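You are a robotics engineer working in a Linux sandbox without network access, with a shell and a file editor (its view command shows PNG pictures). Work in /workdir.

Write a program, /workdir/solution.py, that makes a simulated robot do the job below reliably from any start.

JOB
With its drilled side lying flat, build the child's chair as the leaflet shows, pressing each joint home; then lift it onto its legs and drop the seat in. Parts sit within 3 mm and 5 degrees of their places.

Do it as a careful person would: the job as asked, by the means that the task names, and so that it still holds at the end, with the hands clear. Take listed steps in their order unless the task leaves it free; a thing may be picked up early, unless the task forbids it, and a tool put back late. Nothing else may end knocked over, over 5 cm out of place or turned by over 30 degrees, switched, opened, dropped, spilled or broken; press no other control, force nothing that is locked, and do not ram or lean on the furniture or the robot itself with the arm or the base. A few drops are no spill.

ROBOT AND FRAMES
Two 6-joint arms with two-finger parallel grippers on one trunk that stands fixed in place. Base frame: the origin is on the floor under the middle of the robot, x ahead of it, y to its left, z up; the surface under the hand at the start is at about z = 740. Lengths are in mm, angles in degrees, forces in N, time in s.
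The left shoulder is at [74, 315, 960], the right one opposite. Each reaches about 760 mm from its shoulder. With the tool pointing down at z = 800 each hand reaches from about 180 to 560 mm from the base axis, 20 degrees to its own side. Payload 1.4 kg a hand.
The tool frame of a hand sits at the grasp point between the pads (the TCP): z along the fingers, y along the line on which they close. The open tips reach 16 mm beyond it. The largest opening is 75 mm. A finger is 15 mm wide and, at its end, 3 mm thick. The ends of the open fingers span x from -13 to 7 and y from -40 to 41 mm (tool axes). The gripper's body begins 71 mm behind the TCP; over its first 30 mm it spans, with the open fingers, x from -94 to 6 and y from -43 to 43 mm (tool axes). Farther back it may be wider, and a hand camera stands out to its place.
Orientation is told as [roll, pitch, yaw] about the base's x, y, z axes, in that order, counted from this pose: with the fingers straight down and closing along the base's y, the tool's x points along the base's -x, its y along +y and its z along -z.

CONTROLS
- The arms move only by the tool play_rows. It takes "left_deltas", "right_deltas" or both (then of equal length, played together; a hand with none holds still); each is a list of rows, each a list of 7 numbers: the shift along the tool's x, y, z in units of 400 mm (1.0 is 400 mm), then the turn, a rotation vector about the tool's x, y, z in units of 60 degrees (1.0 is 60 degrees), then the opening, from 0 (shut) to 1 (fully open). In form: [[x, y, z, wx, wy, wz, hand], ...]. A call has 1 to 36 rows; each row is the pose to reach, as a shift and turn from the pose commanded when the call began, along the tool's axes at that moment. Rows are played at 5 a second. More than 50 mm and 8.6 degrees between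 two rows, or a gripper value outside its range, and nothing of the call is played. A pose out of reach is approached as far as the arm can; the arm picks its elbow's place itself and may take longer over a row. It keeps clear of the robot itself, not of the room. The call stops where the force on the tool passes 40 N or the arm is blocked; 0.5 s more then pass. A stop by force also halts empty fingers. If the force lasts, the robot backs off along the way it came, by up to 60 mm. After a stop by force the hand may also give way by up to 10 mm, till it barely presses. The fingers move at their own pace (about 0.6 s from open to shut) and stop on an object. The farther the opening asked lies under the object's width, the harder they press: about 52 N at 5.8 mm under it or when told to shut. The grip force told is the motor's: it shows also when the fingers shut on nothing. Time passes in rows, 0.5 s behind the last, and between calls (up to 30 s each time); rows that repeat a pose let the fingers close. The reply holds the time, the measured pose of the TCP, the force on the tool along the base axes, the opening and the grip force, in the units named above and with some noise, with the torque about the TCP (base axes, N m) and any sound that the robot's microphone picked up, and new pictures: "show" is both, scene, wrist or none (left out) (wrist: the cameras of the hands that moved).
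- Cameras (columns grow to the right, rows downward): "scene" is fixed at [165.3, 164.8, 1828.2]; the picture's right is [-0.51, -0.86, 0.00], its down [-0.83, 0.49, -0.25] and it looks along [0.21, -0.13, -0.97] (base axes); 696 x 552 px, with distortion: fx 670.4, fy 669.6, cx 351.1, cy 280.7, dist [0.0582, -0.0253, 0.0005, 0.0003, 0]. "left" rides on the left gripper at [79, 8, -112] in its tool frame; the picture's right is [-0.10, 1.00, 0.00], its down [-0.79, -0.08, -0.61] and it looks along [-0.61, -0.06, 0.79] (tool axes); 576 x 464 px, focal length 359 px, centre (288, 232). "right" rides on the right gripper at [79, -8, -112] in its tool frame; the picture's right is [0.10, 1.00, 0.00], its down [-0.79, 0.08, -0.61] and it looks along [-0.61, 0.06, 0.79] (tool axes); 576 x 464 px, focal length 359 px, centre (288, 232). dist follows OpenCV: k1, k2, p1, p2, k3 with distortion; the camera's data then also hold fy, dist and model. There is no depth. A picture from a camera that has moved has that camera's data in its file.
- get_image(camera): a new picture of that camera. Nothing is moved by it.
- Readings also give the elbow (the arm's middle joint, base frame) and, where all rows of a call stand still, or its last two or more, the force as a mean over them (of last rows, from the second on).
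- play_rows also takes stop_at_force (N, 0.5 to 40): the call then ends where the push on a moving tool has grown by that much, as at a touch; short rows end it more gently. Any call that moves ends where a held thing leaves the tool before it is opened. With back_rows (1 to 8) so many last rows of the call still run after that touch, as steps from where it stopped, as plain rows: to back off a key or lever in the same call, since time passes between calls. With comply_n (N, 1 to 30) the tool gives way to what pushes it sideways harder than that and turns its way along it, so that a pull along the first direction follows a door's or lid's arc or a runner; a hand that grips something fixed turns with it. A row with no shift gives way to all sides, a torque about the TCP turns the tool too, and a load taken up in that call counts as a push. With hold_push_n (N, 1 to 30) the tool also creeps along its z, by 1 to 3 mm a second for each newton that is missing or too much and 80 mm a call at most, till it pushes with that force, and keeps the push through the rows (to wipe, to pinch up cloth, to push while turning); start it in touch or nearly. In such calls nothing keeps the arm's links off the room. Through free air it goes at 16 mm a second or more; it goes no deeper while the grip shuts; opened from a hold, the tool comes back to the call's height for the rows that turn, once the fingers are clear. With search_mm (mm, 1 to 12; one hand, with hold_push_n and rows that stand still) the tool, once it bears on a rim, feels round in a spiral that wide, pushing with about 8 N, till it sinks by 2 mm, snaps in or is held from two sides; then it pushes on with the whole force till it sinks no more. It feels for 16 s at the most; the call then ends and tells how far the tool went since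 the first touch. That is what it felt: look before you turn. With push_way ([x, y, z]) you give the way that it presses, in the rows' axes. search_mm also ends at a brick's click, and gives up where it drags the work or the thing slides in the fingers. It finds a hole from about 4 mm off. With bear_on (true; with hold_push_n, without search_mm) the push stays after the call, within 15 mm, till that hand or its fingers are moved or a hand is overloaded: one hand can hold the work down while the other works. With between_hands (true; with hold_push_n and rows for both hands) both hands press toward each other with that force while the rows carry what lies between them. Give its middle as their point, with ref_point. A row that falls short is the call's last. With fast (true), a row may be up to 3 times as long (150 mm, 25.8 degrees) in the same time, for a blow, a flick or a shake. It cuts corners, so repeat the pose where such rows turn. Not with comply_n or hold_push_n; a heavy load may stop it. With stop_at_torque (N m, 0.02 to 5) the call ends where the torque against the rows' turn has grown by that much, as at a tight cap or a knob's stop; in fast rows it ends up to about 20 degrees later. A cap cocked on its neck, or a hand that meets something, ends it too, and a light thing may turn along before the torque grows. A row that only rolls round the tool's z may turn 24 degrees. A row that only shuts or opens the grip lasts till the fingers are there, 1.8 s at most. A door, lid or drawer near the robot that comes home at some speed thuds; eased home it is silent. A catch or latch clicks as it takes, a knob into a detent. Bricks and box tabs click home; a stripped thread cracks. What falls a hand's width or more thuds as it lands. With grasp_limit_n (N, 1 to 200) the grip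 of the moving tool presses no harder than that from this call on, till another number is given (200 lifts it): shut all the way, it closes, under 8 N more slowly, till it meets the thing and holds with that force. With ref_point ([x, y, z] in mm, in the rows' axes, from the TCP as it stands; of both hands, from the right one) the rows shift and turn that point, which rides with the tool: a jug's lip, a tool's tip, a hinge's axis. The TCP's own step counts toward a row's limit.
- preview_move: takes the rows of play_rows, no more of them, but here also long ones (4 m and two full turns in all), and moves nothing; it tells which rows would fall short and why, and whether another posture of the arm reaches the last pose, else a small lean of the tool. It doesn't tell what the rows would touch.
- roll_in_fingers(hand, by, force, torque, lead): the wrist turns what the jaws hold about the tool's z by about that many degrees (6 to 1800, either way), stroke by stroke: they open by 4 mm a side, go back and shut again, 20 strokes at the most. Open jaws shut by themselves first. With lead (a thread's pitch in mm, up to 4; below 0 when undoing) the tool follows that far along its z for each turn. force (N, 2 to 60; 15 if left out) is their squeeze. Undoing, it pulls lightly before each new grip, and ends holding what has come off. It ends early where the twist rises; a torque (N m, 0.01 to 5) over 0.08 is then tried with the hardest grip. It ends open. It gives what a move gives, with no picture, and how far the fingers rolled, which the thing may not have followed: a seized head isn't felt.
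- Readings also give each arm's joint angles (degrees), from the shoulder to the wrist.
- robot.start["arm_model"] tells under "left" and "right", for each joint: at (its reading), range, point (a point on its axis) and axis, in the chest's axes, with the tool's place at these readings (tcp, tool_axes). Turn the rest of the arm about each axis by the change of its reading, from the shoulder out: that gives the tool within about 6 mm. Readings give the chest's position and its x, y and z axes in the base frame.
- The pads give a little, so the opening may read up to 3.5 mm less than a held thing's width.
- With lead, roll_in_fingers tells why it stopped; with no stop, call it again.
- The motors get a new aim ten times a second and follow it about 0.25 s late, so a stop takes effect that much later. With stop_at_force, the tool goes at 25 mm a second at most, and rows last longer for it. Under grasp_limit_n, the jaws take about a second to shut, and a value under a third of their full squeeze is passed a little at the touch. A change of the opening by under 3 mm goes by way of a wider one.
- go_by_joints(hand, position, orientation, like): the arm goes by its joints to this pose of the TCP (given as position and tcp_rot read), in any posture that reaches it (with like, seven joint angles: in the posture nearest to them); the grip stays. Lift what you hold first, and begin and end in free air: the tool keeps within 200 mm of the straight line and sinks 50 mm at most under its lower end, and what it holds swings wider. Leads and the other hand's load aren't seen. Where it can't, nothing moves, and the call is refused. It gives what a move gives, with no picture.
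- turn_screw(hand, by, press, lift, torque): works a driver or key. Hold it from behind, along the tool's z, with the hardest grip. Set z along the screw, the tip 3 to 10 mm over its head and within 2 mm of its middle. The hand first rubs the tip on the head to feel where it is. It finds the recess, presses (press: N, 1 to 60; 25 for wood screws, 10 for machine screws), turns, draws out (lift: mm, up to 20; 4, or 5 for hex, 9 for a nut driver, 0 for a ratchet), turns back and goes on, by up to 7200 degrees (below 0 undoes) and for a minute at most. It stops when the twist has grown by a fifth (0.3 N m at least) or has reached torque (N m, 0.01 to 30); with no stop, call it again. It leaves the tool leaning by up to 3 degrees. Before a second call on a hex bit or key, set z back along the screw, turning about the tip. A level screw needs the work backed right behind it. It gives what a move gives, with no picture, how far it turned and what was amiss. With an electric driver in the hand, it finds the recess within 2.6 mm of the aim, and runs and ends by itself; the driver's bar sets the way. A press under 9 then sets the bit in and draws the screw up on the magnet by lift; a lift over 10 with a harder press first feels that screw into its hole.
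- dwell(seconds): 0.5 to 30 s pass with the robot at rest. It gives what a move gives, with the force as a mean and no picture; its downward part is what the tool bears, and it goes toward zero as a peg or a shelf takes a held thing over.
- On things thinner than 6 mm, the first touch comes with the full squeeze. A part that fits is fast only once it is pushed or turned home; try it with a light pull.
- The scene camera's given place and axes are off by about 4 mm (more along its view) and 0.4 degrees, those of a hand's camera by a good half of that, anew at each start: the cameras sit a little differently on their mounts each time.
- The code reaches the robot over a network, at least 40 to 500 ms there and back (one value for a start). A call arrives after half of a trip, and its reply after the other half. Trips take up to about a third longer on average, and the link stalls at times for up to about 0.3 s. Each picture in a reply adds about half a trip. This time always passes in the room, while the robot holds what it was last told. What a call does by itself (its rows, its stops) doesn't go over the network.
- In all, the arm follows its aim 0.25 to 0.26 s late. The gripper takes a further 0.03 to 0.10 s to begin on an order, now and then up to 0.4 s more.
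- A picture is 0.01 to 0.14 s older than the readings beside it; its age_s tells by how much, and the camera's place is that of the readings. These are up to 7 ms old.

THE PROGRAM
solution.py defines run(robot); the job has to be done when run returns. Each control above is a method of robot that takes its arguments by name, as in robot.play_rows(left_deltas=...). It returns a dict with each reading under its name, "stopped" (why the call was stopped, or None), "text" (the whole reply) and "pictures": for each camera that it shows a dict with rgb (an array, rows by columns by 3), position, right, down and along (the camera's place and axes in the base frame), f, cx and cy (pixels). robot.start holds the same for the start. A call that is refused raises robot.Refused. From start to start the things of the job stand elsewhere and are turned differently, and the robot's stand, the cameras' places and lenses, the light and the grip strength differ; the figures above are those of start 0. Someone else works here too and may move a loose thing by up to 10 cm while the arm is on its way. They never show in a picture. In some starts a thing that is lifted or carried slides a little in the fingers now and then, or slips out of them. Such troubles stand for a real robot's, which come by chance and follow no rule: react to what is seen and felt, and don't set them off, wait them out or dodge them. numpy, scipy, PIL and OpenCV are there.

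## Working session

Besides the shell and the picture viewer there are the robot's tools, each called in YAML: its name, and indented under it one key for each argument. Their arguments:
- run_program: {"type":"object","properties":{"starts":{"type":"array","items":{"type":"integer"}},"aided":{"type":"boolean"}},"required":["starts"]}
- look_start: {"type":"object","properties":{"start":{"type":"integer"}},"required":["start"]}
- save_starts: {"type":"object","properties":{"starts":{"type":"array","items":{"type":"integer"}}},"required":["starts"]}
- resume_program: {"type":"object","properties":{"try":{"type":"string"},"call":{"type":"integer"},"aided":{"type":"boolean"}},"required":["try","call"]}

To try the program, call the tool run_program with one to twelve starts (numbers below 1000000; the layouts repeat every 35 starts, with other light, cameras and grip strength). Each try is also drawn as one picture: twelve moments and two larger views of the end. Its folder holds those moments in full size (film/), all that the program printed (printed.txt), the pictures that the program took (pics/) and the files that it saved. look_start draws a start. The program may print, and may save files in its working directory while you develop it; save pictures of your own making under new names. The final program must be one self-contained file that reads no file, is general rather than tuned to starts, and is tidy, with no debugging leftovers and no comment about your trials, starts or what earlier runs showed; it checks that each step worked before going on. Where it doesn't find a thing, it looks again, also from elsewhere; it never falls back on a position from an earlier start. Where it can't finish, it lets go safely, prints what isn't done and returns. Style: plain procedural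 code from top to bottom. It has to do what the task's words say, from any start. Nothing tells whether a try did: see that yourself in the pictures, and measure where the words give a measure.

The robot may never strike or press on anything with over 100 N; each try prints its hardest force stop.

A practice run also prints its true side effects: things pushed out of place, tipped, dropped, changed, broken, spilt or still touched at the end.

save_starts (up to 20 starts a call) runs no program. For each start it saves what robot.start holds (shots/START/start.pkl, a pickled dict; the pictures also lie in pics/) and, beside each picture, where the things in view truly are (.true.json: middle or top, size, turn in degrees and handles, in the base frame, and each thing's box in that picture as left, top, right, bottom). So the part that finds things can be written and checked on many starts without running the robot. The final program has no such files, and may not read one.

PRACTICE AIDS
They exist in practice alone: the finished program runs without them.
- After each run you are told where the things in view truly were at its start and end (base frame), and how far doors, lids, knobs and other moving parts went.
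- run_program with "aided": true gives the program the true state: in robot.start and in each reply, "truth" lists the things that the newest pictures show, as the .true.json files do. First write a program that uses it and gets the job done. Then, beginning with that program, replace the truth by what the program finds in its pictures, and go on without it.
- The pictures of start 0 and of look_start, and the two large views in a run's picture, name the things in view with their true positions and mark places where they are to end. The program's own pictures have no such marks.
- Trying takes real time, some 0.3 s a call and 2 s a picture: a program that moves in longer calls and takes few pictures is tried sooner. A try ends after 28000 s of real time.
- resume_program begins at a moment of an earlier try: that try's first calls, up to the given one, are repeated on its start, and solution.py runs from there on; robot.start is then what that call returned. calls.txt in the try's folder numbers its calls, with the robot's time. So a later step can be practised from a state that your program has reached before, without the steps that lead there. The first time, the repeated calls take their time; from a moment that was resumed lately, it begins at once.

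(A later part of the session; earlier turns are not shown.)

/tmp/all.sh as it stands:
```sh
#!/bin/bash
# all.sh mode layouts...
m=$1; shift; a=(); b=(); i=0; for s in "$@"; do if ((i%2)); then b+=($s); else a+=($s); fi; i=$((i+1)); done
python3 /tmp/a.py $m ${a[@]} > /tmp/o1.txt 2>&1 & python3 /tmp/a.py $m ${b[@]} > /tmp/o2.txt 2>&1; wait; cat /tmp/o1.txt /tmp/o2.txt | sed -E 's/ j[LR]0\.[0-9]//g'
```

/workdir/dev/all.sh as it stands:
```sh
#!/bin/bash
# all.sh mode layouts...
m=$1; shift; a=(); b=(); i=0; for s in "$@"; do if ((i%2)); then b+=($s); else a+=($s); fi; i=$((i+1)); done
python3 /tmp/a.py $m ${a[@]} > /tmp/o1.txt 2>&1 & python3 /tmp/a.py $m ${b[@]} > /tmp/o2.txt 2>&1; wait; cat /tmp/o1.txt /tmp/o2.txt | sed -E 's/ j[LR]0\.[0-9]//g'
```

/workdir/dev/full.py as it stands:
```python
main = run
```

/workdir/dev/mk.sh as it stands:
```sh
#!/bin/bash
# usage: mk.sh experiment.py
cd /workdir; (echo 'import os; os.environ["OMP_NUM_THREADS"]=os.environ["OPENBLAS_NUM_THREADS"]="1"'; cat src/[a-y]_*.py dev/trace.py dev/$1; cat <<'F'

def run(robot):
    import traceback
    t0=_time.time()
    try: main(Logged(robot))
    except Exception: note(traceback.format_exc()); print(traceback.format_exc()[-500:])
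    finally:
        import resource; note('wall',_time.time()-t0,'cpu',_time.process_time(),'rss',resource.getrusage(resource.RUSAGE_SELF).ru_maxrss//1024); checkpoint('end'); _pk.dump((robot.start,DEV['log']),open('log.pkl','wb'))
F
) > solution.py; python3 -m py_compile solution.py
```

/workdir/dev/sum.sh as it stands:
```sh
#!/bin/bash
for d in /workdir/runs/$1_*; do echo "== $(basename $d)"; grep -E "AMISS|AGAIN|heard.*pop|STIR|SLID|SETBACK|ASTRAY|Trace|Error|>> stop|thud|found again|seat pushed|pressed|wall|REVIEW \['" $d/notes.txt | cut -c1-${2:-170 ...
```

```bash
sleep 45; cat /tmp/o1.txt /tmp/o2.txt
```

```text
036_start3025 40 views 35 lost [] sus [] mv [1, 1, 1, 1, 1, 1] 0.81 st:16/0.99 lr:8/0.97 ur:-/0.96 ty:-/0.95 r4:-/0.99 r5:-/0.66 r0:8/0.85 r1:8/0.83 r2:-/0.98 r3:-/0.98
036_start3104 42 views 35 lost [] sus [] mv [2, 0, 1, 2, 1, 3] 0.86 st:14/0.80 lr:6/1.00 ur:-/0.91 ty:-/0.95 r4:-/1.00 r5:-/1.00 r0:5/0.91 r1:6/0.93 r2:-/0.95 r3:-/1.00
036_start3103 41 views 35 lost [] sus [] mv [1, 2, 0, 1, 1, 0] 0.72 st:12/1.00 lr:1/0.96 ur:-/1.00 ty:-/1.00 r4:-/0.77 r5:-/0.71 r0:0/0.98 r1:1/0.95 r2:1/1.00 r3:1/0.99
036_start3105 44 views 35 lost [] sus [] mv [1, 1, 1, 1, 1, 0] 0.77 st:13/1.00 lr:4/0.97 ur:-/0.99 ty:-/0.95 r4:-/1.00 r5:-/1.00 r0:3/0.98 r1:4/1.00 r2:3/1.00 r3:3/1.00
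036_start2031 92 views 52 lost [] sus [] mv [1, 1, 0, 1, 1, 1] 0.84 st:14/1.00 lr:7/0.98 ur:-/0.96 ty:-/0.76 r4:-/0.93 r5:-/0.98 r0:7/0.95 r1:6/0.82 r2:-/0.98 r3:-/1.00
036_start3101 36 views 35 lost [] sus [] mv [1, 2, 1, 2, 1, 2] 0.9 st:13/1.00 lr:3/1.00 ur:-/1.00 ty:-/0.96 r4:-/0.92 r5:-/0.74 r0:3/0.63 r1:3/0.94 r2:-/0.87 r3:-/1.00
035_start21 41 views 35 lost [] sus [] mv [0, 2, 2, 1, 1, 2] 0.87 st:19/0.98 lr:13/1.00 ur:12/0.89 ty:-/0.83 r4:14/0.95 r5:14/0.84 r0:12/-1.00 r1:12/0.71 r2:13/1.00 r3:13/1.00
035_start27 58 views 35 lost [] sus [] mv [0, 2, 2, 3, 1, 1] 0.69 st:13/0.88 lr:4/1.00 ur:-/0.92 ty:-/0.98 r4:-/1.00 r5:6/-1.00 r0:5/-1.00 r1:5/-1.00 r2:5/-1.00 r3:5/-1.00
035_start4 61 views 35 lost [] sus [] mv [1, 0, 0, 1, 1, 2] 0.8 st:13/0.85 lr:5/0.88 ur:-/0.92 ty:-/0.90 r4:-/1.00 r5:-/0.96 r0:5/0.92 r1:4/1.00 r2:-/1.00 r3:-/1.00
028_start67 68 views 35 lost [] sus ['rail 4'] mv [2, 2, 1, 0, 2, 2] 0.74 st:13/0.87 lr:3/0.91 ur:3/1.00 ty:-/0.83 r4:5/1.00 r5:4/1.00 r0:3/0.79 r1:3/0.86 r2:4/1.00 r3:4/1.00
028_start69 65 views 35 lost [] sus [] mv [0, 1, 1, 1, 1, 2] 0.84 st:14/0.93 lr:6/1.00 ur:-/0.78 ty:-/0.91 r4:-/0.96 r5:-/1.00 r0:7/0.94 r1:6/0.98 r2:-/1.00 r3:-/0.98
036_start3010 47 views 35 lost [] sus [] mv [1, 1, 1, 0, 1, 1] 0.87 st:14/0.98 lr:8/0.97 ur:-/0.95 ty:-/0.76 r4:-/1.00 r5:-/1.00 r0:8/1.00 r1:7/0.92 r2:-/1.00 r3:-/1.00
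036_start3102 48 views 35 lost [] sus [] mv [1, 1, 1, 1, 0, 1] 0.84 st:14/0.90 lr:6/0.94 ur:-/0.89 ty:-/1.00 r4:-/1.00 r5:-/0.98 r0:7/0.88 r1:7/0.95 r2:-/1.00 r3:-/0.88
036_start3106 47 views 35 lost [] sus [] mv [1, 1, 1, 0, 0, 2] 0.67 st:14/0.99 lr:5/0.95 ur:-/0.93 ty:-/0.97 r4:-/1.00 r5:-/0.98 r0:6/0.88 r1:6/1.00 r2:-/1.00 r3:6/0.94
036_start2033 50 views 35 lost [] sus [] mv [1, 1, 0, 0, 0, 1] 0.7 st:12/0.98 lr:3/1.00 ur:-/1.00 ty:-/0.99 r4:-/1.00 r5:-/1.00 r0:3/0.90 r1:3/1.00 r2:-/1.00 r3:-/0.98
032_start1008 38 views 35 lost [] sus [] mv [1, 1, 0, 0, 1, 1] 0.79 st:13/1.00 lr:4/0.97 ur:-/0.97 ty:-/0.93 r4:-/0.98 r5:-/0.98 r0:4/1.00 r1:5/1.00 r2:-/0.98 r3:-/1.00
032_start2030 34 views 35 lost [] sus [] mv [1, 3, 1, 1, 1, 0] 0.81 st:13/1.00 lr:5/0.97 ur:-/0.99 ty:-/0.97 r4:5/1.00 r5:4/1.00 r0:4/1.00 r1:4/1.00 r2:4/1.00 r3:4/1.00
032_start2034 34 views 35 lost [] sus [] mv [1, 1, 1, 1, 1, 2] 0.81 st:15/1.00 lr:8/0.99 ur:-/0.99 ty:-/0.99 r4:8/1.00 r5:-/1.00 r0:8/0.80 r1:8/0.65 r2:8/1.00 r3:8/1.00
032_start2035 44 views 35 lost [] sus [] mv [1, 1, 0, 1, 2, 0] 0.8 st:13/0.98 lr:6/0.94 ur:-/0.98 ty:-/1.00 r4:-/1.00 r5:-/1.00 r0:6/0.78 r1:6/0.77 r2:7/1.00 r3:6/1.00
032_start2036 60 views 35 lost [] sus [] mv [1, 1, 1, 0, 1, 1] 0.68 st:13/1.00 lr:5/1.00 ur:-/0.99 ty:-/0.97 r4:-/0.98 r5:-/1.00 r0:5/0.95 r1:5/0.78 r2:-/0.98 r3:-/0.98
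032_start2037 57 views 35 lost [] sus [] mv [0, 1, 1, 1, 1, 2] 0.85 st:15/0.99 lr:6/0.99 ur:-/1.00 ty:-/0.98 r4:-/1.00 r5:-/1.00 r0:7/0.97 r1:6/0.87 r2:7/1.00 r3:7/1.00
032_start60 74 views 35 lost [] sus [] mv [1, 2, 0, 1, 2, 1] 0.78 st:13/1.00 lr:3/0.98 ur:-/0.98 ty:-/0.99 r4:-/1.00 r5:-/1.00 r0:3/0.67 r1:3/1.00 r2:-/1.00 r3:3/1.00
030_start100 63 views 35 lost [] sus [] mv [1, 1, 1, 0, 1, 0] 0.84 st:14/1.00 lr:6/0.94 ur:-/1.00 ty:-/0.98 r4:-/1.00 r5:-/1.00 r0:7/0.98 r1:7/0.93 r2:7/1.00 r3:7/1.00
```

```bash
cd /workdir && tail -1 /tmp/o1.txt; timeout 560 /tmp/all.sh all 4 14 | tail -3 | cut -c1-220; dev/mk.sh full.py; rm -rf /tmp/src_037; cp -r src /tmp/src_037; python3 -c "
import glob,collections
c=collections.Counter(int(d.split('start')[1])%35 for d in glob.glob('runs/0[23]*') if int(d[5:8])>=28 and d[5:8] not in ('033','034','035'))
print(sorted((c[k],k) for k in range(35)))"
```

```text
032_start2032 50 views 35 lost [] sus [] mv [2, 1, 1, 1, 0, 1] 0.76 st:12/0.99 lr:3/0.93 ur:-/0.93 ty:-/0.94 r4:-/1.00 r5:-/1.00 r0:3/1.00 r1:3/0.98 r2:-/1.00 r3:-/1.00
    x right 0.6623502768404044 [-0.  0. -1.] [-28. -34. 238.] [ 25.  61.  72. -48. -68.  92.] [ 17.  13.  80.  80. -14. 104.]
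   plan lower right 0.6623502768404044 17 [-0.  0. -1.] [-28. -34. 238.] [ 25.  66.  71. -52. -68.  92.] [ 17.  13.  89.  71. -14. 104.]
   plan seat right 0.9540996703564082 17 [ 1.  0. -0.] [-103.  -35.   -4.] [-36.  38. 123. -24. -47.  64.] [ 69.  37.  94. -15.  54. 125.] [ 73.  36.  95. -12.  57. 128.]
[(0, 10), (0, 12), (0, 14), (0, 16), (0, 18), (0, 19), (1, 8), (1, 9), (1, 11), (1, 13), (1, 17), (1, 32), (1, 33), (1, 34), (2, 2), (2, 4), (2, 5), (2, 6), (2, 7), (2, 15), (2, 20), (2, 21), (2, 22), (2, 23), (2, 24), (2, 27), (2, 31), (3, 0), (3, 1), (3, 26), (3, 28), (3, 29), (3, 30), (4, 3), (4, 25)]
```

run_program:
  starts: [3510,3512,3514,3516,3518,3519,3508,3509,3511,3513]
  aided: true

```text
start 3510: the program ran to its end; ended at 2099 s after 601 calls; force stops 0; side effects: none; picture: runs/037_start3510/film.png
truly, at the start (base frame, mm): left side frame middle [475.0, -116.0, 749.0], turned -89.0 degrees; chair dowel middle [549.0, 228.0, 765.0], turned -90.0 degrees; chair dowel middle [549.0, 196.0, 765.0], turned -90.0 degrees; chair dowel middle [549.0, 164.0, 765.0], turned -90.0 degrees; chair dowel middle [549.0, 132.0, 765.0], turned -90.0 degrees; chair dowel middle [594.0, 228.0, 765.0], turned -90.0 degrees; chair dowel middle [594.0, 196.0, 765.0], turned -90.0 degrees; chair dowel middle [594.0, 164.0, 765.0], turned -90.0 degrees; chair dowel middle [594.0, 132.0, 765.0], turned -90.0 degrees; chair dowel middle [639.0, 228.0, 765.0], turned -90.0 degrees; chair dowel middle [639.0, 196.0, 765.0], turned -90.0 degrees; chair dowel middle [639.0, 164.0, 765.0], turned -90.0 degrees; chair dowel middle [639.0, 132.0, 765.0], turned -90.0 degrees; drop-in seat middle [675.0, -430.0, 797.0], turned -90.0 degrees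; pine seat rail middle [400.0, -281.0, 758.0], turned -100.0 degrees; pine seat rail middle [419.0, -349.0, 758.0], turned -92.0 degrees
truly, at the end (base frame, mm): left side frame middle [459.0, 314.0, 940.0], turned -6.0 degrees; drop-in seat middle [445.0, 196.0, 928.0], turned -96.0 degrees; thin stretcher middle [351.0, 205.0, 825.0], turned 174.0 degrees; wide back rail middle [543.0, 186.0, 1025.0], turned 174.0 degrees; wide back rail middle [543.0, 187.0, 1108.0], turned 174.0 degrees; right side frame middle [435.0, 77.0, 940.0], turned -6.0 degrees
truly, parts that move: fittings box lid flap turns from 90 (shut) to 0 (open) degrees: 0 at the start, 0 to 0 on the way, 0 at the end
Setback: rail 5 is not where it was.
Setback: rail 4 is not where it was.
Setback: the seat does not lie in its place.
The chair stands, with its seat in.

start 3512: the program ran to its end; ended at 1774 s after 538 calls; force stops 0; side effects: none; picture: runs/037_start3512/film.png
truly, at the start (base frame, mm): left side frame middle [479.0, -42.0, 749.0], turned -96.0 degrees; chair dowel middle [549.0, 328.0, 765.0], turned -90.0 degrees; chair dowel middle [549.0, 296.0, 765.0], turned -90.0 degrees; chair dowel middle [549.0, 264.0, 765.0], turned -90.0 degrees; chair dowel middle [549.0, 232.0, 765.0], turned -90.0 degrees; chair dowel middle [594.0, 328.0, 765.0], turned -90.0 degrees; chair dowel middle [594.0, 296.0, 765.0], turned -90.0 degrees; chair dowel middle [594.0, 264.0, 765.0], turned -90.0 degrees; chair dowel middle [594.0, 232.0, 765.0], turned -90.0 degrees; chair dowel middle [639.0, 328.0, 765.0], turned -90.0 degrees; chair dowel middle [639.0, 296.0, 765.0], turned -90.0 degrees; chair dowel middle [639.0, 264.0, 765.0], turned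 -90.0 degrees; chair dowel middle [639.0, 232.0, 765.0], turned -90.0 degrees; drop-in seat middle [675.0, -330.0, 797.0], turned -90.0 degrees; pine seat rail middle [405.0, -213.0, 758.0], turned -91.0 degrees; pine seat rail middle [396.0, -268.0, 758.0], turned -90.0 degrees
truly, at the end (base frame, mm): left side frame middle [617.0, 131.0, 940.0], turned -21.0 degrees; drop-in seat middle [572.0, 21.0, 928.0], turned -111.0 degrees; thin stretcher middle [485.0, 54.0, 825.0], turned 159.0 degrees; wide back rail middle [664.0, -14.0, 1108.0], turned 159.0 degrees; wide back rail middle [664.0, -14.0, 1025.0], turned 159.0 degrees; right side frame middle [532.0, -91.0, 940.0], turned -21.0 degrees
The chair stands, with its seat in.

start 3514: the program ran to its end; ended at 1927 s after 560 calls; force stops 0; side effects: none; picture: runs/037_start3514/film.png
truly, at the start (base frame, mm): left side frame middle [400.0, -83.0, 749.0], turned -84.0 degrees; chair dowel middle [449.0, 278.0, 765.0], turned -90.0 degrees; chair dowel middle [449.0, 246.0, 765.0], turned -90.0 degrees; chair dowel middle [449.0, 214.0, 765.0], turned -90.0 degrees; chair dowel middle [449.0, 182.0, 765.0], turned -90.0 degrees; chair dowel middle [494.0, 278.0, 765.0], turned -90.0 degrees; chair dowel middle [494.0, 246.0, 765.0], turned -90.0 degrees; chair dowel middle [494.0, 214.0, 765.0], turned -90.0 degrees; chair dowel middle [494.0, 182.0, 765.0], turned -90.0 degrees; chair dowel middle [539.0, 278.0, 765.0], turned -90.0 degrees; chair dowel middle [539.0, 246.0, 765.0], turned -90.0 degrees; chair dowel middle [539.0, 214.0, 765.0], turned -90.0 degrees; chair dowel middle [539.0, 182.0, 765.0], turned -90.0 degrees; drop-in seat middle [575.0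, -380.0, 797.0], turned -90.0 degrees; pine seat rail middle [289.0, -257.0, 758.0], turned -86.0 degrees; pine seat rail middle [314.0, -303.0, 758.0], turned -90.0 degrees
truly, at the end (base frame, mm): left side frame middle [415.0, 324.0, 940.0], turned 16.0 degrees; drop-in seat middle [446.0, 209.0, 928.0], turned -74.0 degrees; pine seat rail middle [540.0, 237.0, 912.0], turned -164.0 degrees; thin stretcher middle [356.0, 183.0, 825.0], turned -164.0 degrees; wide back rail middle [541.0, 237.0, 1025.0], turned -164.0 degrees; wide back rail middle [541.0, 237.0, 1108.0], turned -164.0 degrees; right side frame middle [482.0, 96.0, 940.0], turned 16.0 degrees
Setback: rail 5 does not come down on the table.
The chair stands, with its seat in.

start 3516: the program ran to its end; ended at 1479 s after 463 calls; force stops 0; side effects: none; picture: runs/037_start3516/film.png
truly, at the start (base frame, mm): left side frame middle [492.0, 56.0, 749.0], turned -92.0 degrees; chair dowel middle [549.0, 428.0, 765.0], turned -90.0 degrees; chair dowel middle [549.0, 396.0, 765.0], turned -90.0 degrees; chair dowel middle [549.0, 364.0, 765.0], turned -90.0 degrees; chair dowel middle [549.0, 332.0, 765.0], turned -90.0 degrees; chair dowel middle [594.0, 428.0, 765.0], turned -90.0 degrees; chair dowel middle [594.0, 396.0, 765.0], turned -90.0 degrees; chair dowel middle [594.0, 364.0, 765.0], turned -90.0 degrees; chair dowel middle [594.0, 332.0, 765.0], turned -90.0 degrees; chair dowel middle [639.0, 428.0, 765.0], turned -90.0 degrees; chair dowel middle [639.0, 396.0, 765.0], turned -90.0 degrees; chair dowel middle [639.0, 364.0, 765.0], turned -90.0 degrees; chair dowel middle [639.0, 332.0, 765.0], turned -90.0 degrees; drop-in seat middle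 [675.0, -230.0, 797.0], turned -90.0 degrees; pine seat rail middle [416.0, -108.0, 758.0], turned -91.0 degrees; pine seat rail middle [414.0, -153.0, 758.0], turned -90.0 degrees
truly, at the end (base frame, mm): left side frame middle [538.0, 497.0, 940.0], turned -8.0 degrees; drop-in seat middle [517.0, 380.0, 928.0], turned -98.0 degrees; thin stretcher middle [425.0, 394.0, 825.0], turned 172.0 degrees; wide back rail middle [616.0, 366.0, 1108.0], turned 172.0 degrees; wide back rail middle [616.0, 366.0, 1025.0], turned -8.0 degrees; right side frame middle [503.0, 262.0, 940.0], turned -8.0 degrees
The chair stands, with its seat in.

start 3518: the program ran to its end; ended at 1644 s after 507 calls; force stops 0; side effects: none; picture: runs/037_start3518/film.png
truly, at the start (base frame, mm): left side frame middle [498.0, 26.0, 749.0], turned -93.0 degrees; chair dowel middle [549.0, 378.0, 765.0], turned -90.0 degrees; chair dowel middle [549.0, 346.0, 765.0], turned -90.0 degrees; chair dowel middle [549.0, 314.0, 765.0], turned -90.0 degrees; chair dowel middle [549.0, 282.0, 765.0], turned -90.0 degrees; chair dowel middle [594.0, 378.0, 765.0], turned -90.0 degrees; chair dowel middle [594.0, 346.0, 765.0], turned -90.0 degrees; chair dowel middle [594.0, 314.0, 765.0], turned -90.0 degrees; chair dowel middle [594.0, 282.0, 765.0], turned -90.0 degrees; chair dowel middle [639.0, 378.0, 765.0], turned -90.0 degrees; chair dowel middle [639.0, 346.0, 765.0], turned -90.0 degrees; chair dowel middle [639.0, 314.0, 765.0], turned -90.0 degrees; chair dowel middle [639.0, 282.0, 765.0], turned -90.0 degrees; drop-in seat middle [675.0, -280.0, 797.0], turned -90.0 degrees; pine seat rail middle [403.0, -137.0, 758.0], turned -98.0 degrees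; pine seat rail middle [421.0, -213.0, 758.0], turned -88.0 degrees
truly, at the end (base frame, mm): left side frame middle [623.0, 430.0, 940.0], turned -22.0 degrees; drop-in seat middle [576.0, 321.0, 928.0], turned -111.0 degrees; thin stretcher middle [489.0, 356.0, 826.0], turned 158.0 degrees; wide back rail middle [668.0, 283.0, 1108.0], turned 158.0 degrees; wide back rail middle [668.0, 283.0, 1025.0], turned -22.0 degrees; right side frame middle [534.0, 209.0, 940.0], turned -22.0 degrees
Setback: rail 3 is not where it was.
Setback: no arm can take rail 3 to its dowel.
The chair stands, with its seat in.

start 3519: the program ran to its end; ended at 1548 s after 475 calls; force stops 0; side effects: none; picture: runs/037_start3519/film.png
truly, at the start (base frame, mm): left side frame middle [480.0, 10.0, 749.0], turned -88.0 degrees; chair dowel middle [549.0, 378.0, 765.0], turned -90.0 degrees; chair dowel middle [549.0, 346.0, 765.0], turned -90.0 degrees; chair dowel middle [549.0, 314.0, 765.0], turned -90.0 degrees; chair dowel middle [549.0, 282.0, 765.0], turned -90.0 degrees; chair dowel middle [594.0, 378.0, 765.0], turned -90.0 degrees; chair dowel middle [594.0, 346.0, 765.0], turned -90.0 degrees; chair dowel middle [594.0, 314.0, 765.0], turned -90.0 degrees; chair dowel middle [594.0, 282.0, 765.0], turned -90.0 degrees; chair dowel middle [639.0, 378.0, 765.0], turned -90.0 degrees; chair dowel middle [639.0, 346.0, 765.0], turned -90.0 degrees; chair dowel middle [639.0, 314.0, 765.0], turned -90.0 degrees; chair dowel middle [639.0, 282.0, 765.0], turned -90.0 degrees; drop-in seat middle [675.0, -280.0, 797.0], turned -90.0 degrees; pine seat rail middle [414.0, -143.0, 758.0], turned -90.0 degrees; pine seat rail middle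 [431.0, -187.0, 758.0], turned -94.0 degrees
truly, at the end (base frame, mm): left side frame middle [622.0, 437.0, 940.0], turned -15.0 degrees; drop-in seat middle [588.0, 323.0, 928.0], turned -104.0 degrees; pine seat rail middle [498.0, 347.0, 913.0], turned 165.0 degrees; thin stretcher middle [498.0, 347.0, 826.0], turned 165.0 degrees; thin stretcher middle [684.0, 298.0, 825.0], turned -15.0 degrees; wide back rail middle [685.0, 297.0, 1108.0], turned 165.0 degrees; wide back rail middle [684.0, 297.0, 1025.0], turned -15.0 degrees; right side frame middle [561.0, 207.0, 940.0], turned -15.0 degrees
The chair stands, with its seat in.

start 3508: the program ran to its end; ended at 2098 s after 585 calls; force stops 0; side effects: none; picture: runs/037_start3508/film.png
truly, at the start (base frame, mm): left side frame middle [441.0, -137.0, 749.0], turned -97.0 degrees; chair dowel middle [499.0, 196.0, 765.0], turned -90.0 degrees; chair dowel middle [499.0, 164.0, 765.0], turned -90.0 degrees; chair dowel middle [499.0, 132.0, 765.0], turned -90.0 degrees; chair dowel middle [544.0, 228.0, 765.0], turned -90.0 degrees; chair dowel middle [544.0, 196.0, 765.0], turned -90.0 degrees; chair dowel middle [544.0, 164.0, 765.0], turned -90.0 degrees; chair dowel middle [544.0, 132.0, 765.0], turned -90.0 degrees; chair dowel middle [589.0, 228.0, 765.0], turned -90.0 degrees; chair dowel middle [589.0, 196.0, 765.0], turned -90.0 degrees; chair dowel middle [589.0, 164.0, 765.0], turned -90.0 degrees; chair dowel middle [589.0, 132.0, 765.0], turned -90.0 degrees; drop-in seat middle [625.0, -430.0, 797.0], turned -90.0 degrees; pine seat rail middle [343.0, -305.0, 758.0], turned -90.0 degrees; pine seat rail middle [359.0, -365.0, 758.0], turned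 -91.0 degrees; thin stretcher middle [327.0, -407.0, 749.0], turned -90.0 degrees
truly, at the end (base frame, mm): left side frame middle [530.0, 315.0, 940.0], turned -5.0 degrees; drop-in seat middle [517.0, 196.0, 928.0], turned -95.0 degrees; thin stretcher middle [615.0, 188.0, 825.0], turned 175.0 degrees; wide back rail middle [615.0, 188.0, 1025.0], turned 175.0 degrees; wide back rail middle [615.0, 188.0, 1108.0], turned 175.0 degrees; right side frame middle [508.0, 78.0, 940.0], turned -5.0 degrees
The chair stands, with its seat in.

start 3509: the program ran to its end; ended at 1623 s after 509 calls; force stops 0; side effects: none; picture: runs/037_start3509/film.png
truly, at the start (base frame, mm): left side frame middle [468.0, -54.0, 749.0], turned -86.0 degrees; chair dowel middle [499.0, 328.0, 765.0], turned -90.0 degrees; chair dowel middle [499.0, 296.0, 765.0], turned -90.0 degrees; chair dowel middle [499.0, 264.0, 765.0], turned -90.0 degrees; chair dowel middle [499.0, 232.0, 765.0], turned -90.0 degrees; chair dowel middle [544.0, 328.0, 765.0], turned -90.0 degrees; chair dowel middle [544.0, 296.0, 765.0], turned -90.0 degrees; chair dowel middle [544.0, 264.0, 765.0], turned -90.0 degrees; chair dowel middle [544.0, 232.0, 765.0], turned -90.0 degrees; chair dowel middle [589.0, 328.0, 765.0], turned -90.0 degrees; chair dowel middle [589.0, 296.0, 765.0], turned -90.0 degrees; chair dowel middle [589.0, 264.0, 765.0], turned -90.0 degrees; chair dowel middle [589.0, 232.0, 765.0], turned -90.0 degrees; drop-in seat middle [625.0, -330.0, 797.0], turned -90.0 degrees; pine seat rail middle [364.0, -204.0, 758.0], turned -90.0 degrees; pine seat rail middle [373.0, -262.0, 758.0], turned -88.0 degrees
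truly, at the end (base frame, mm): left side frame middle [446.0, 388.0, 940.0], turned 1.0 degrees; drop-in seat middle [446.0, 269.0, 928.0], turned -88.0 degrees; thin stretcher middle [353.0, 267.0, 825.0], turned -179.0 degrees; wide back rail middle [545.0, 271.0, 1025.0], turned -179.0 degrees; wide back rail middle [545.0, 271.0, 1108.0], turned -179.0 degrees; right side frame middle [451.0, 150.0, 940.0], turned 1.0 degrees
The chair stands, with its seat in.

start 3511: the program ran to its end; ended at 1661 s after 511 calls; force stops 0; side effects: none; picture: runs/037_start3511/film.png
truly, at the start (base frame, mm): left side frame middle [375.0, 37.0, 749.0], turned -90.0 degrees; chair dowel middle [449.0, 428.0, 765.0], turned -90.0 degrees; chair dowel middle [449.0, 396.0, 765.0], turned -90.0 degrees; chair dowel middle [449.0, 364.0, 765.0], turned -90.0 degrees; chair dowel middle [449.0, 332.0, 765.0], turned -90.0 degrees; chair dowel middle [494.0, 428.0, 765.0], turned -90.0 degrees; chair dowel middle [494.0, 396.0, 765.0], turned -90.0 degrees; chair dowel middle [494.0, 364.0, 765.0], turned -90.0 degrees; chair dowel middle [494.0, 332.0, 765.0], turned -90.0 degrees; chair dowel middle [539.0, 428.0, 765.0], turned -90.0 degrees; chair dowel middle [539.0, 396.0, 765.0], turned -90.0 degrees; chair dowel middle [539.0, 364.0, 765.0], turned -90.0 degrees; chair dowel middle [539.0, 332.0, 765.0], turned -90.0 degrees; drop-in seat middle [575.0, -230.0, 797.0], turned -90.0 degrees; pine seat rail middle [278.0, -109.0, 758.0], turned -89.0 degrees; pine seat rail middle [319.0, -161.0, 758.0], turned -91.0 degrees
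truly, at the end (base frame, mm): left side frame middle [518.0, 503.0, 940.0], turned -12.0 degrees; drop-in seat middle [491.0, 387.0, 928.0], turned -101.0 degrees; thin stretcher middle [400.0, 405.0, 825.0], turned 168.0 degrees; thin stretcher middle [588.0, 367.0, 825.0], turned -12.0 degrees; wide back rail middle [588.0, 367.0, 1108.0], turned 168.0 degrees; wide back rail middle [588.0, 367.0, 1025.0], turned 168.0 degrees; right side frame middle [470.0, 270.0, 940.0], turned -12.0 degrees
The chair stands, with its seat in.

start 3513: the program ran to its end; ended at 1759 s after 529 calls; force stops 0; side effects: none; picture: runs/037_start3513/film.png
truly, at the start (base frame, mm): left side frame middle [420.0, -55.0, 749.0], turned -94.0 degrees; chair dowel middle [449.0, 328.0, 765.0], turned -90.0 degrees; chair dowel middle [449.0, 296.0, 765.0], turned -90.0 degrees; chair dowel middle [449.0, 264.0, 765.0], turned -90.0 degrees; chair dowel middle [449.0, 232.0, 765.0], turned -90.0 degrees; chair dowel middle [494.0, 328.0, 765.0], turned -90.0 degrees; chair dowel middle [494.0, 296.0, 765.0], turned -90.0 degrees; chair dowel middle [494.0, 264.0, 765.0], turned -90.0 degrees; chair dowel middle [494.0, 232.0, 765.0], turned -90.0 degrees; chair dowel middle [539.0, 328.0, 765.0], turned -90.0 degrees; chair dowel middle [539.0, 296.0, 765.0], turned -90.0 degrees; chair dowel middle [539.0, 264.0, 765.0], turned -90.0 degrees; chair dowel middle [539.0, 232.0, 765.0], turned -90.0 degrees; drop-in seat middle [575.0, -330.0, 797.0], turned -90.0 degrees; pine seat rail middle [314.0, -204.0, 758.0], turned -90.0 degrees; pine seat rail middle [334.0, -245.0, 758.0], turned -90.0 degrees
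truly, at the end (base frame, mm): left side frame middle [403.0, 375.0, 940.0], turned 13.0 degrees; drop-in seat middle [429.0, 258.0, 928.0], turned -76.0 degrees; pine seat rail middle [525.0, 282.0, 912.0], turned -167.0 degrees; pine seat rail middle [338.0, 237.0, 912.0], turned 13.0 degrees; thin stretcher middle [338.0, 237.0, 825.0], turned -167.0 degrees; wide back rail middle [525.0, 282.0, 1108.0], turned -167.0 degrees; wide back rail middle [525.0, 282.0, 1025.0], turned -167.0 degrees; right side frame middle [459.0, 144.0, 940.0], turned 13.0 degrees
The chair stands, with its seat in.
```

```bash
cd /workdir && cat dev/final.sh && ls && diff -r src /tmp/src_037 && echo same; dev/sum.sh 037 190 | head -120
```

```text
#!/bin/bash
cd /workdir; cat src/[a-y]_*.py | grep -v '#DEV' > /tmp/final.py && python3 - <<'F'
import re
s=open('/tmp/final.py').read().rstrip()+'\n'
open('/workdir/solution.py','w').write(s)
F
python3 -m py_compile solution.py && ! grep -n -E "note\(|checkpoint|truth|DEV" solution.py; wc solution.py
__pycache__
dev
pics
runs
shots
solution.py
src
start0
v
same
== 037_start3508
[45s c8] REVIEW ['rail 0']
[93s c13] found again rail 0 True [ 360.37 -367.93  758.01] [ 360.33 -367.22  758.  ] |rail 0 T[359, -365, 758] y-91 t90 d[ 1.3 -2.2  0. ]
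[265s c62] STIR
[326s c79] STIR
[381s c96] STIR
[1606s c462] STIR
[1812s c526] pressed [-0.24 -0.08  0.56 -0.06 -0.07 -0.14]
[2091s c584] seat pushed 0.99 [-0.55 -0.57  0.16  0.16  0.16  0.3 ] |seat T[517, 196, 928] y-95 t0 d[ 5.1 -1.7 11.3] |lower T[530, 315, 940] y-5 t90 d[ 6.3 -2.  -0. ]
[2098s c585] wall 3047.25 cpu 282.73 rss 407
== 037_start3509
[860s c267] NOT SLID rail 4
[1081s c341] STIR
[1263s c403] STIR
[1437s c464] pressed [-0.33 -0.13  0.45 -0.01 -0.11 -0.11]
[1620s c508] seat pushed 0.98 [-0.77 -0.44 -0.36  0.12 -0.04  0.46] |seat T[446, 269, 928] y-88 t0 d[ 1.6  0.7 10.7] |lower T[446, 388, 940] y1 t90 d[ 2.   1.2 -0.1]
[1623s c509] wall 2522.2 cpu 235.1 rss 431
== 037_start3510
[802s c226] SETBACK fit_rail (5,) rail 5 is not where it was
[805s c227] REVIEW ['rail 5']
[821s c231] found again rail 5 True [ 504.22 -365.96  763.89] [ 504.13 -365.76  764.  ] |-
[963s c271] SETBACK fit_rail (4,) rail 4 is not where it was
[966s c272] REVIEW ['rail 4']
[982s c276] found again rail 4 True [ 493.65 -411.18  763.98] [ 493.7  -410.94  763.99] |rail 4 T[485, -410, 764] y175 t90 d[ 8.7 -0.9 -0. ]
[1430s c412] STIR
[1667s c492] pressed [-0.15 -0.15  0.86  0.03 -0.05 -0.12]
[1942s c551] seat pushed 0.99 [-3.77  0.63  7.12  0.08  3.86  0.25] |seat T[440, 197, 935] y-95 t4 d[12.2  0.6 11.6] |lower T[459, 314, 940] y-6 t90 d[11.2  0.7  0.3]
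[1948s c553] seat pushed 0.96 [-2.95  1.16  6.68  0.03  4.09  0.4 ] |seat T[440, 197, 935] y-95 t4 d[13.1  1.  11.2] |lower T[459, 314, 940] y-6 t90 d[11.2  0.7  0.3]
[1956s c555] seat pushed 1.0 [-4.    0.56  6.85  0.24  3.77  0.12] |seat T[440, 197, 935] y-95 t4 d[12.   0.5 11.3] |lower T[459, 314, 940] y-6 t90 d[11.3  0.7  0.3]
[1956s c555] SETBACK drop_seat_in () the seat does not lie in its place
[2094s c600] seat pushed 0.98 [ 0.09 -0.77 -0.32 -0.02  0.07  0.03] |seat T[445, 196, 928] y-96 t0 d[11.1 -0.3 11.3] |lower T[459, 314, 940] y-6 t90 d[11.6  0.7  0.5]
[2099s c601] wall 3092.49 cpu 268.21 rss 430
== 037_start3511
[42s c8] REVIEW ['rail 0']
[90s c13] found again rail 0 True [ 317.79 -153.74  758.  ] [ 317.57 -163.59  758.  ] |rail 0 T[319, -161, 758] y-91 t90 d[-1.4 -2.6  0. ]
[161s c35] STIR
[1429s c450]    >> stopped in row 13 (right hand): the arm was blocked (hand on something outside); the commanded pose is now the measured one
[1437s c454] pressed [-0.19 -0.09  0.44  0.03 -0.03  0.03]
[1588s c481] NOT SLID seat
[1593s c483] NOT SLID seat
[1596s c485] NOT SLID seat
[1656s c510] seat pushed 0.99 [-1.05 -0.73 -0.32  0.13  0.    0.43] |seat T[491, 387, 928] y-101 t0 d[-3.2 -2.1 10.8] |lower T[518, 503, 940] y-12 t90 d[-3.9 -1.2  0.1]
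[1661s c511] wall 2485.0 cpu 241.97 rss 408
== 037_start3512
[204s c52] REVIEW ['rail 4']
[220s c56] found again rail 4 True [ 398.03 -492.92  764.  ] [ 397.9  -492.68  764.  ] |-
[246s c63] AMISS 0.41
[260s c69] STIR
[1300s c399] STIR
[1574s c490] pressed [-0.27 -0.12  0.32  0.04 -0.11 -0.11]
[1769s c537] seat pushed 0.95 [-0.38 -0.05 -1.16  0.11 -0.31  0.4 ] |seat T[572, 21, 928] y-111 t0 d[-2.9  0.2 10. ] |lower T[617, 131, 940] y-21 t90 d[-3.1  0.5  0.1]
[1774s c538] wall 2591.76 cpu 223.85 rss 432
== 037_start3513
[105s c19] STIR
[160s c36] STIR
[205s c50] STIR
[330s c96] REVIEW ['rail 4']
[346s c100] found again rail 4 True [ 308.98 -444.21  763.98] [ 308.24 -443.89  764.  ] |-
[625s c186] REVIEW ['rail 5']
[646s c191] found again rail 5 False [ 279.56 -399.04  763.91] [ 277.98 -400.98  764.  ] |-
[658s c193] found again rail 5 False [ 279.56 -399.04  763.91] [ 282.15 -405.04  758.24] |-
[670s c195] found again rail 5 True [ 279.56 -399.04  763.91] [ 279.72 -399.15  763.72] |-
[1153s c348] STIR
[1489s c467] pressed [-0.08 -0.06  0.46  0.03 -0.05 -0.03]
[1755s c528] seat pushed 0.98 [ 0.22 -0.83 -0.49  0.02 -0.    0.2 ] |seat T[429, 258, 928] y-76 t0 d[ 0.1  0.8 10.4] |lower T[403, 375, 940] y13 t90 d[ 0.2  0.8 -0.2]
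[1759s c529] wall 2688.58 cpu 291.02 rss 413
== 037_start3514
[107s c18] STIR
[118s c20] AGAIN dowel 0
[131s c25] STIR
[142s c28] ASTRAY? [ 0.56 -0.43  0.84]
[807s c228] NOT SLID rail 5
[812s c229] NOT SLID rail 5
[819s c231] SETBACK fit_rail (5,) rail 5 does not come down on the table
[826s c233] NOT SLID rail 5
[865s c244] SLID rail 5 [np.float64(0.79)]
[871s c245] NOT SLID rail 5
[1618s c487] pressed [-0.2   0.19  0.51 -0.09 -0.    0.14]
[1843s c527] SLID seat [np.float64(0.93)]
[1921s c559] seat pushed 0.92 [-0.19 -0.27 -0.29 -0.12 -0.02 -0.08] |seat T[446, 209, 928] y-74 t0 d[-3.3  2.9 10.7] |lower T[415, 324, 940] y16 t90 d[-4.8  2.6 -0.1]
[1926s c560] wall 2917.25 cpu 286.29 rss 413
== 037_start3516
[1256s c408]    >> stopped in row 13 (right hand): the arm was blocked (hand on something outside); the commanded pose is now the measured one
[1263s c412] pressed [-0.32 -0.02  0.55 -0.   -0.01  0.13]
[1475s c462] seat pushed 0.97 [-1.46  0.4  -0.82 -0.07 -0.21  0.59] |seat T[517, 380, 928] y-98 t0 d[-0.9  2.6 10.4] |lower T[538, 497, 940] y-8 t90 d[-1.8  2.5  0.2]
[1479s c463] wall 2202.8 cpu 216.58 rss 430
== 037_start3518
[130s c28] STIR
[211s c56] STIR
[649s c203] SETBACK fit_rail (3,) rail 3 is not where it was
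[649s c203] REVIEW ['rail 3']
[664s c207] found again rail 3 True [ 429.71 -252.21  748.93] [ 486.72 -320.9   749.  ] |rail 3 T[487, -327, 749] y-95 t90 d[-0.3  6.1 -0. ]
[722s c217] SETBACK fit_rail (3,) no arm can take rail 3 to its dowel
[1027s c316] STIR
[1429s c455] pressed [-0.09  0.06  0.49 -0.03 -0.03  0.23]
[1638s c506] seat pushed 0.97 [-0.87  0.23 -0.08 -0.09  0.23  0.41] |seat T[576, 321, 928] y-111 t0 d[-1.1  6.6 11. ] |lower T[623, 430, 940] y-22 t90 d[-1.4  6.8  0.1]
[1644s c507] wall 2485.6 cpu 247.94 rss 424
== 037_start3519
[139s c30] STIR
[230s c62] STIR
[1002s c313] STIR
[1322s c423] pressed [-0.15 -0.11  0.67  0.01 -0.02  0.25]
[1543s c474] seat pushed 1.0 [-0.95  0.65 -0.18 -0.04  0.06  0.53] |seat T[588, 323, 928] y-104 t0 d[ 4.2 -2.2 11.1] |lower T[622, 437, 940] y-15 t90 d[ 3.6 -2.7  0.2]
[1548s c475] wall 2414.52 cpu 207.34 rss 430
```

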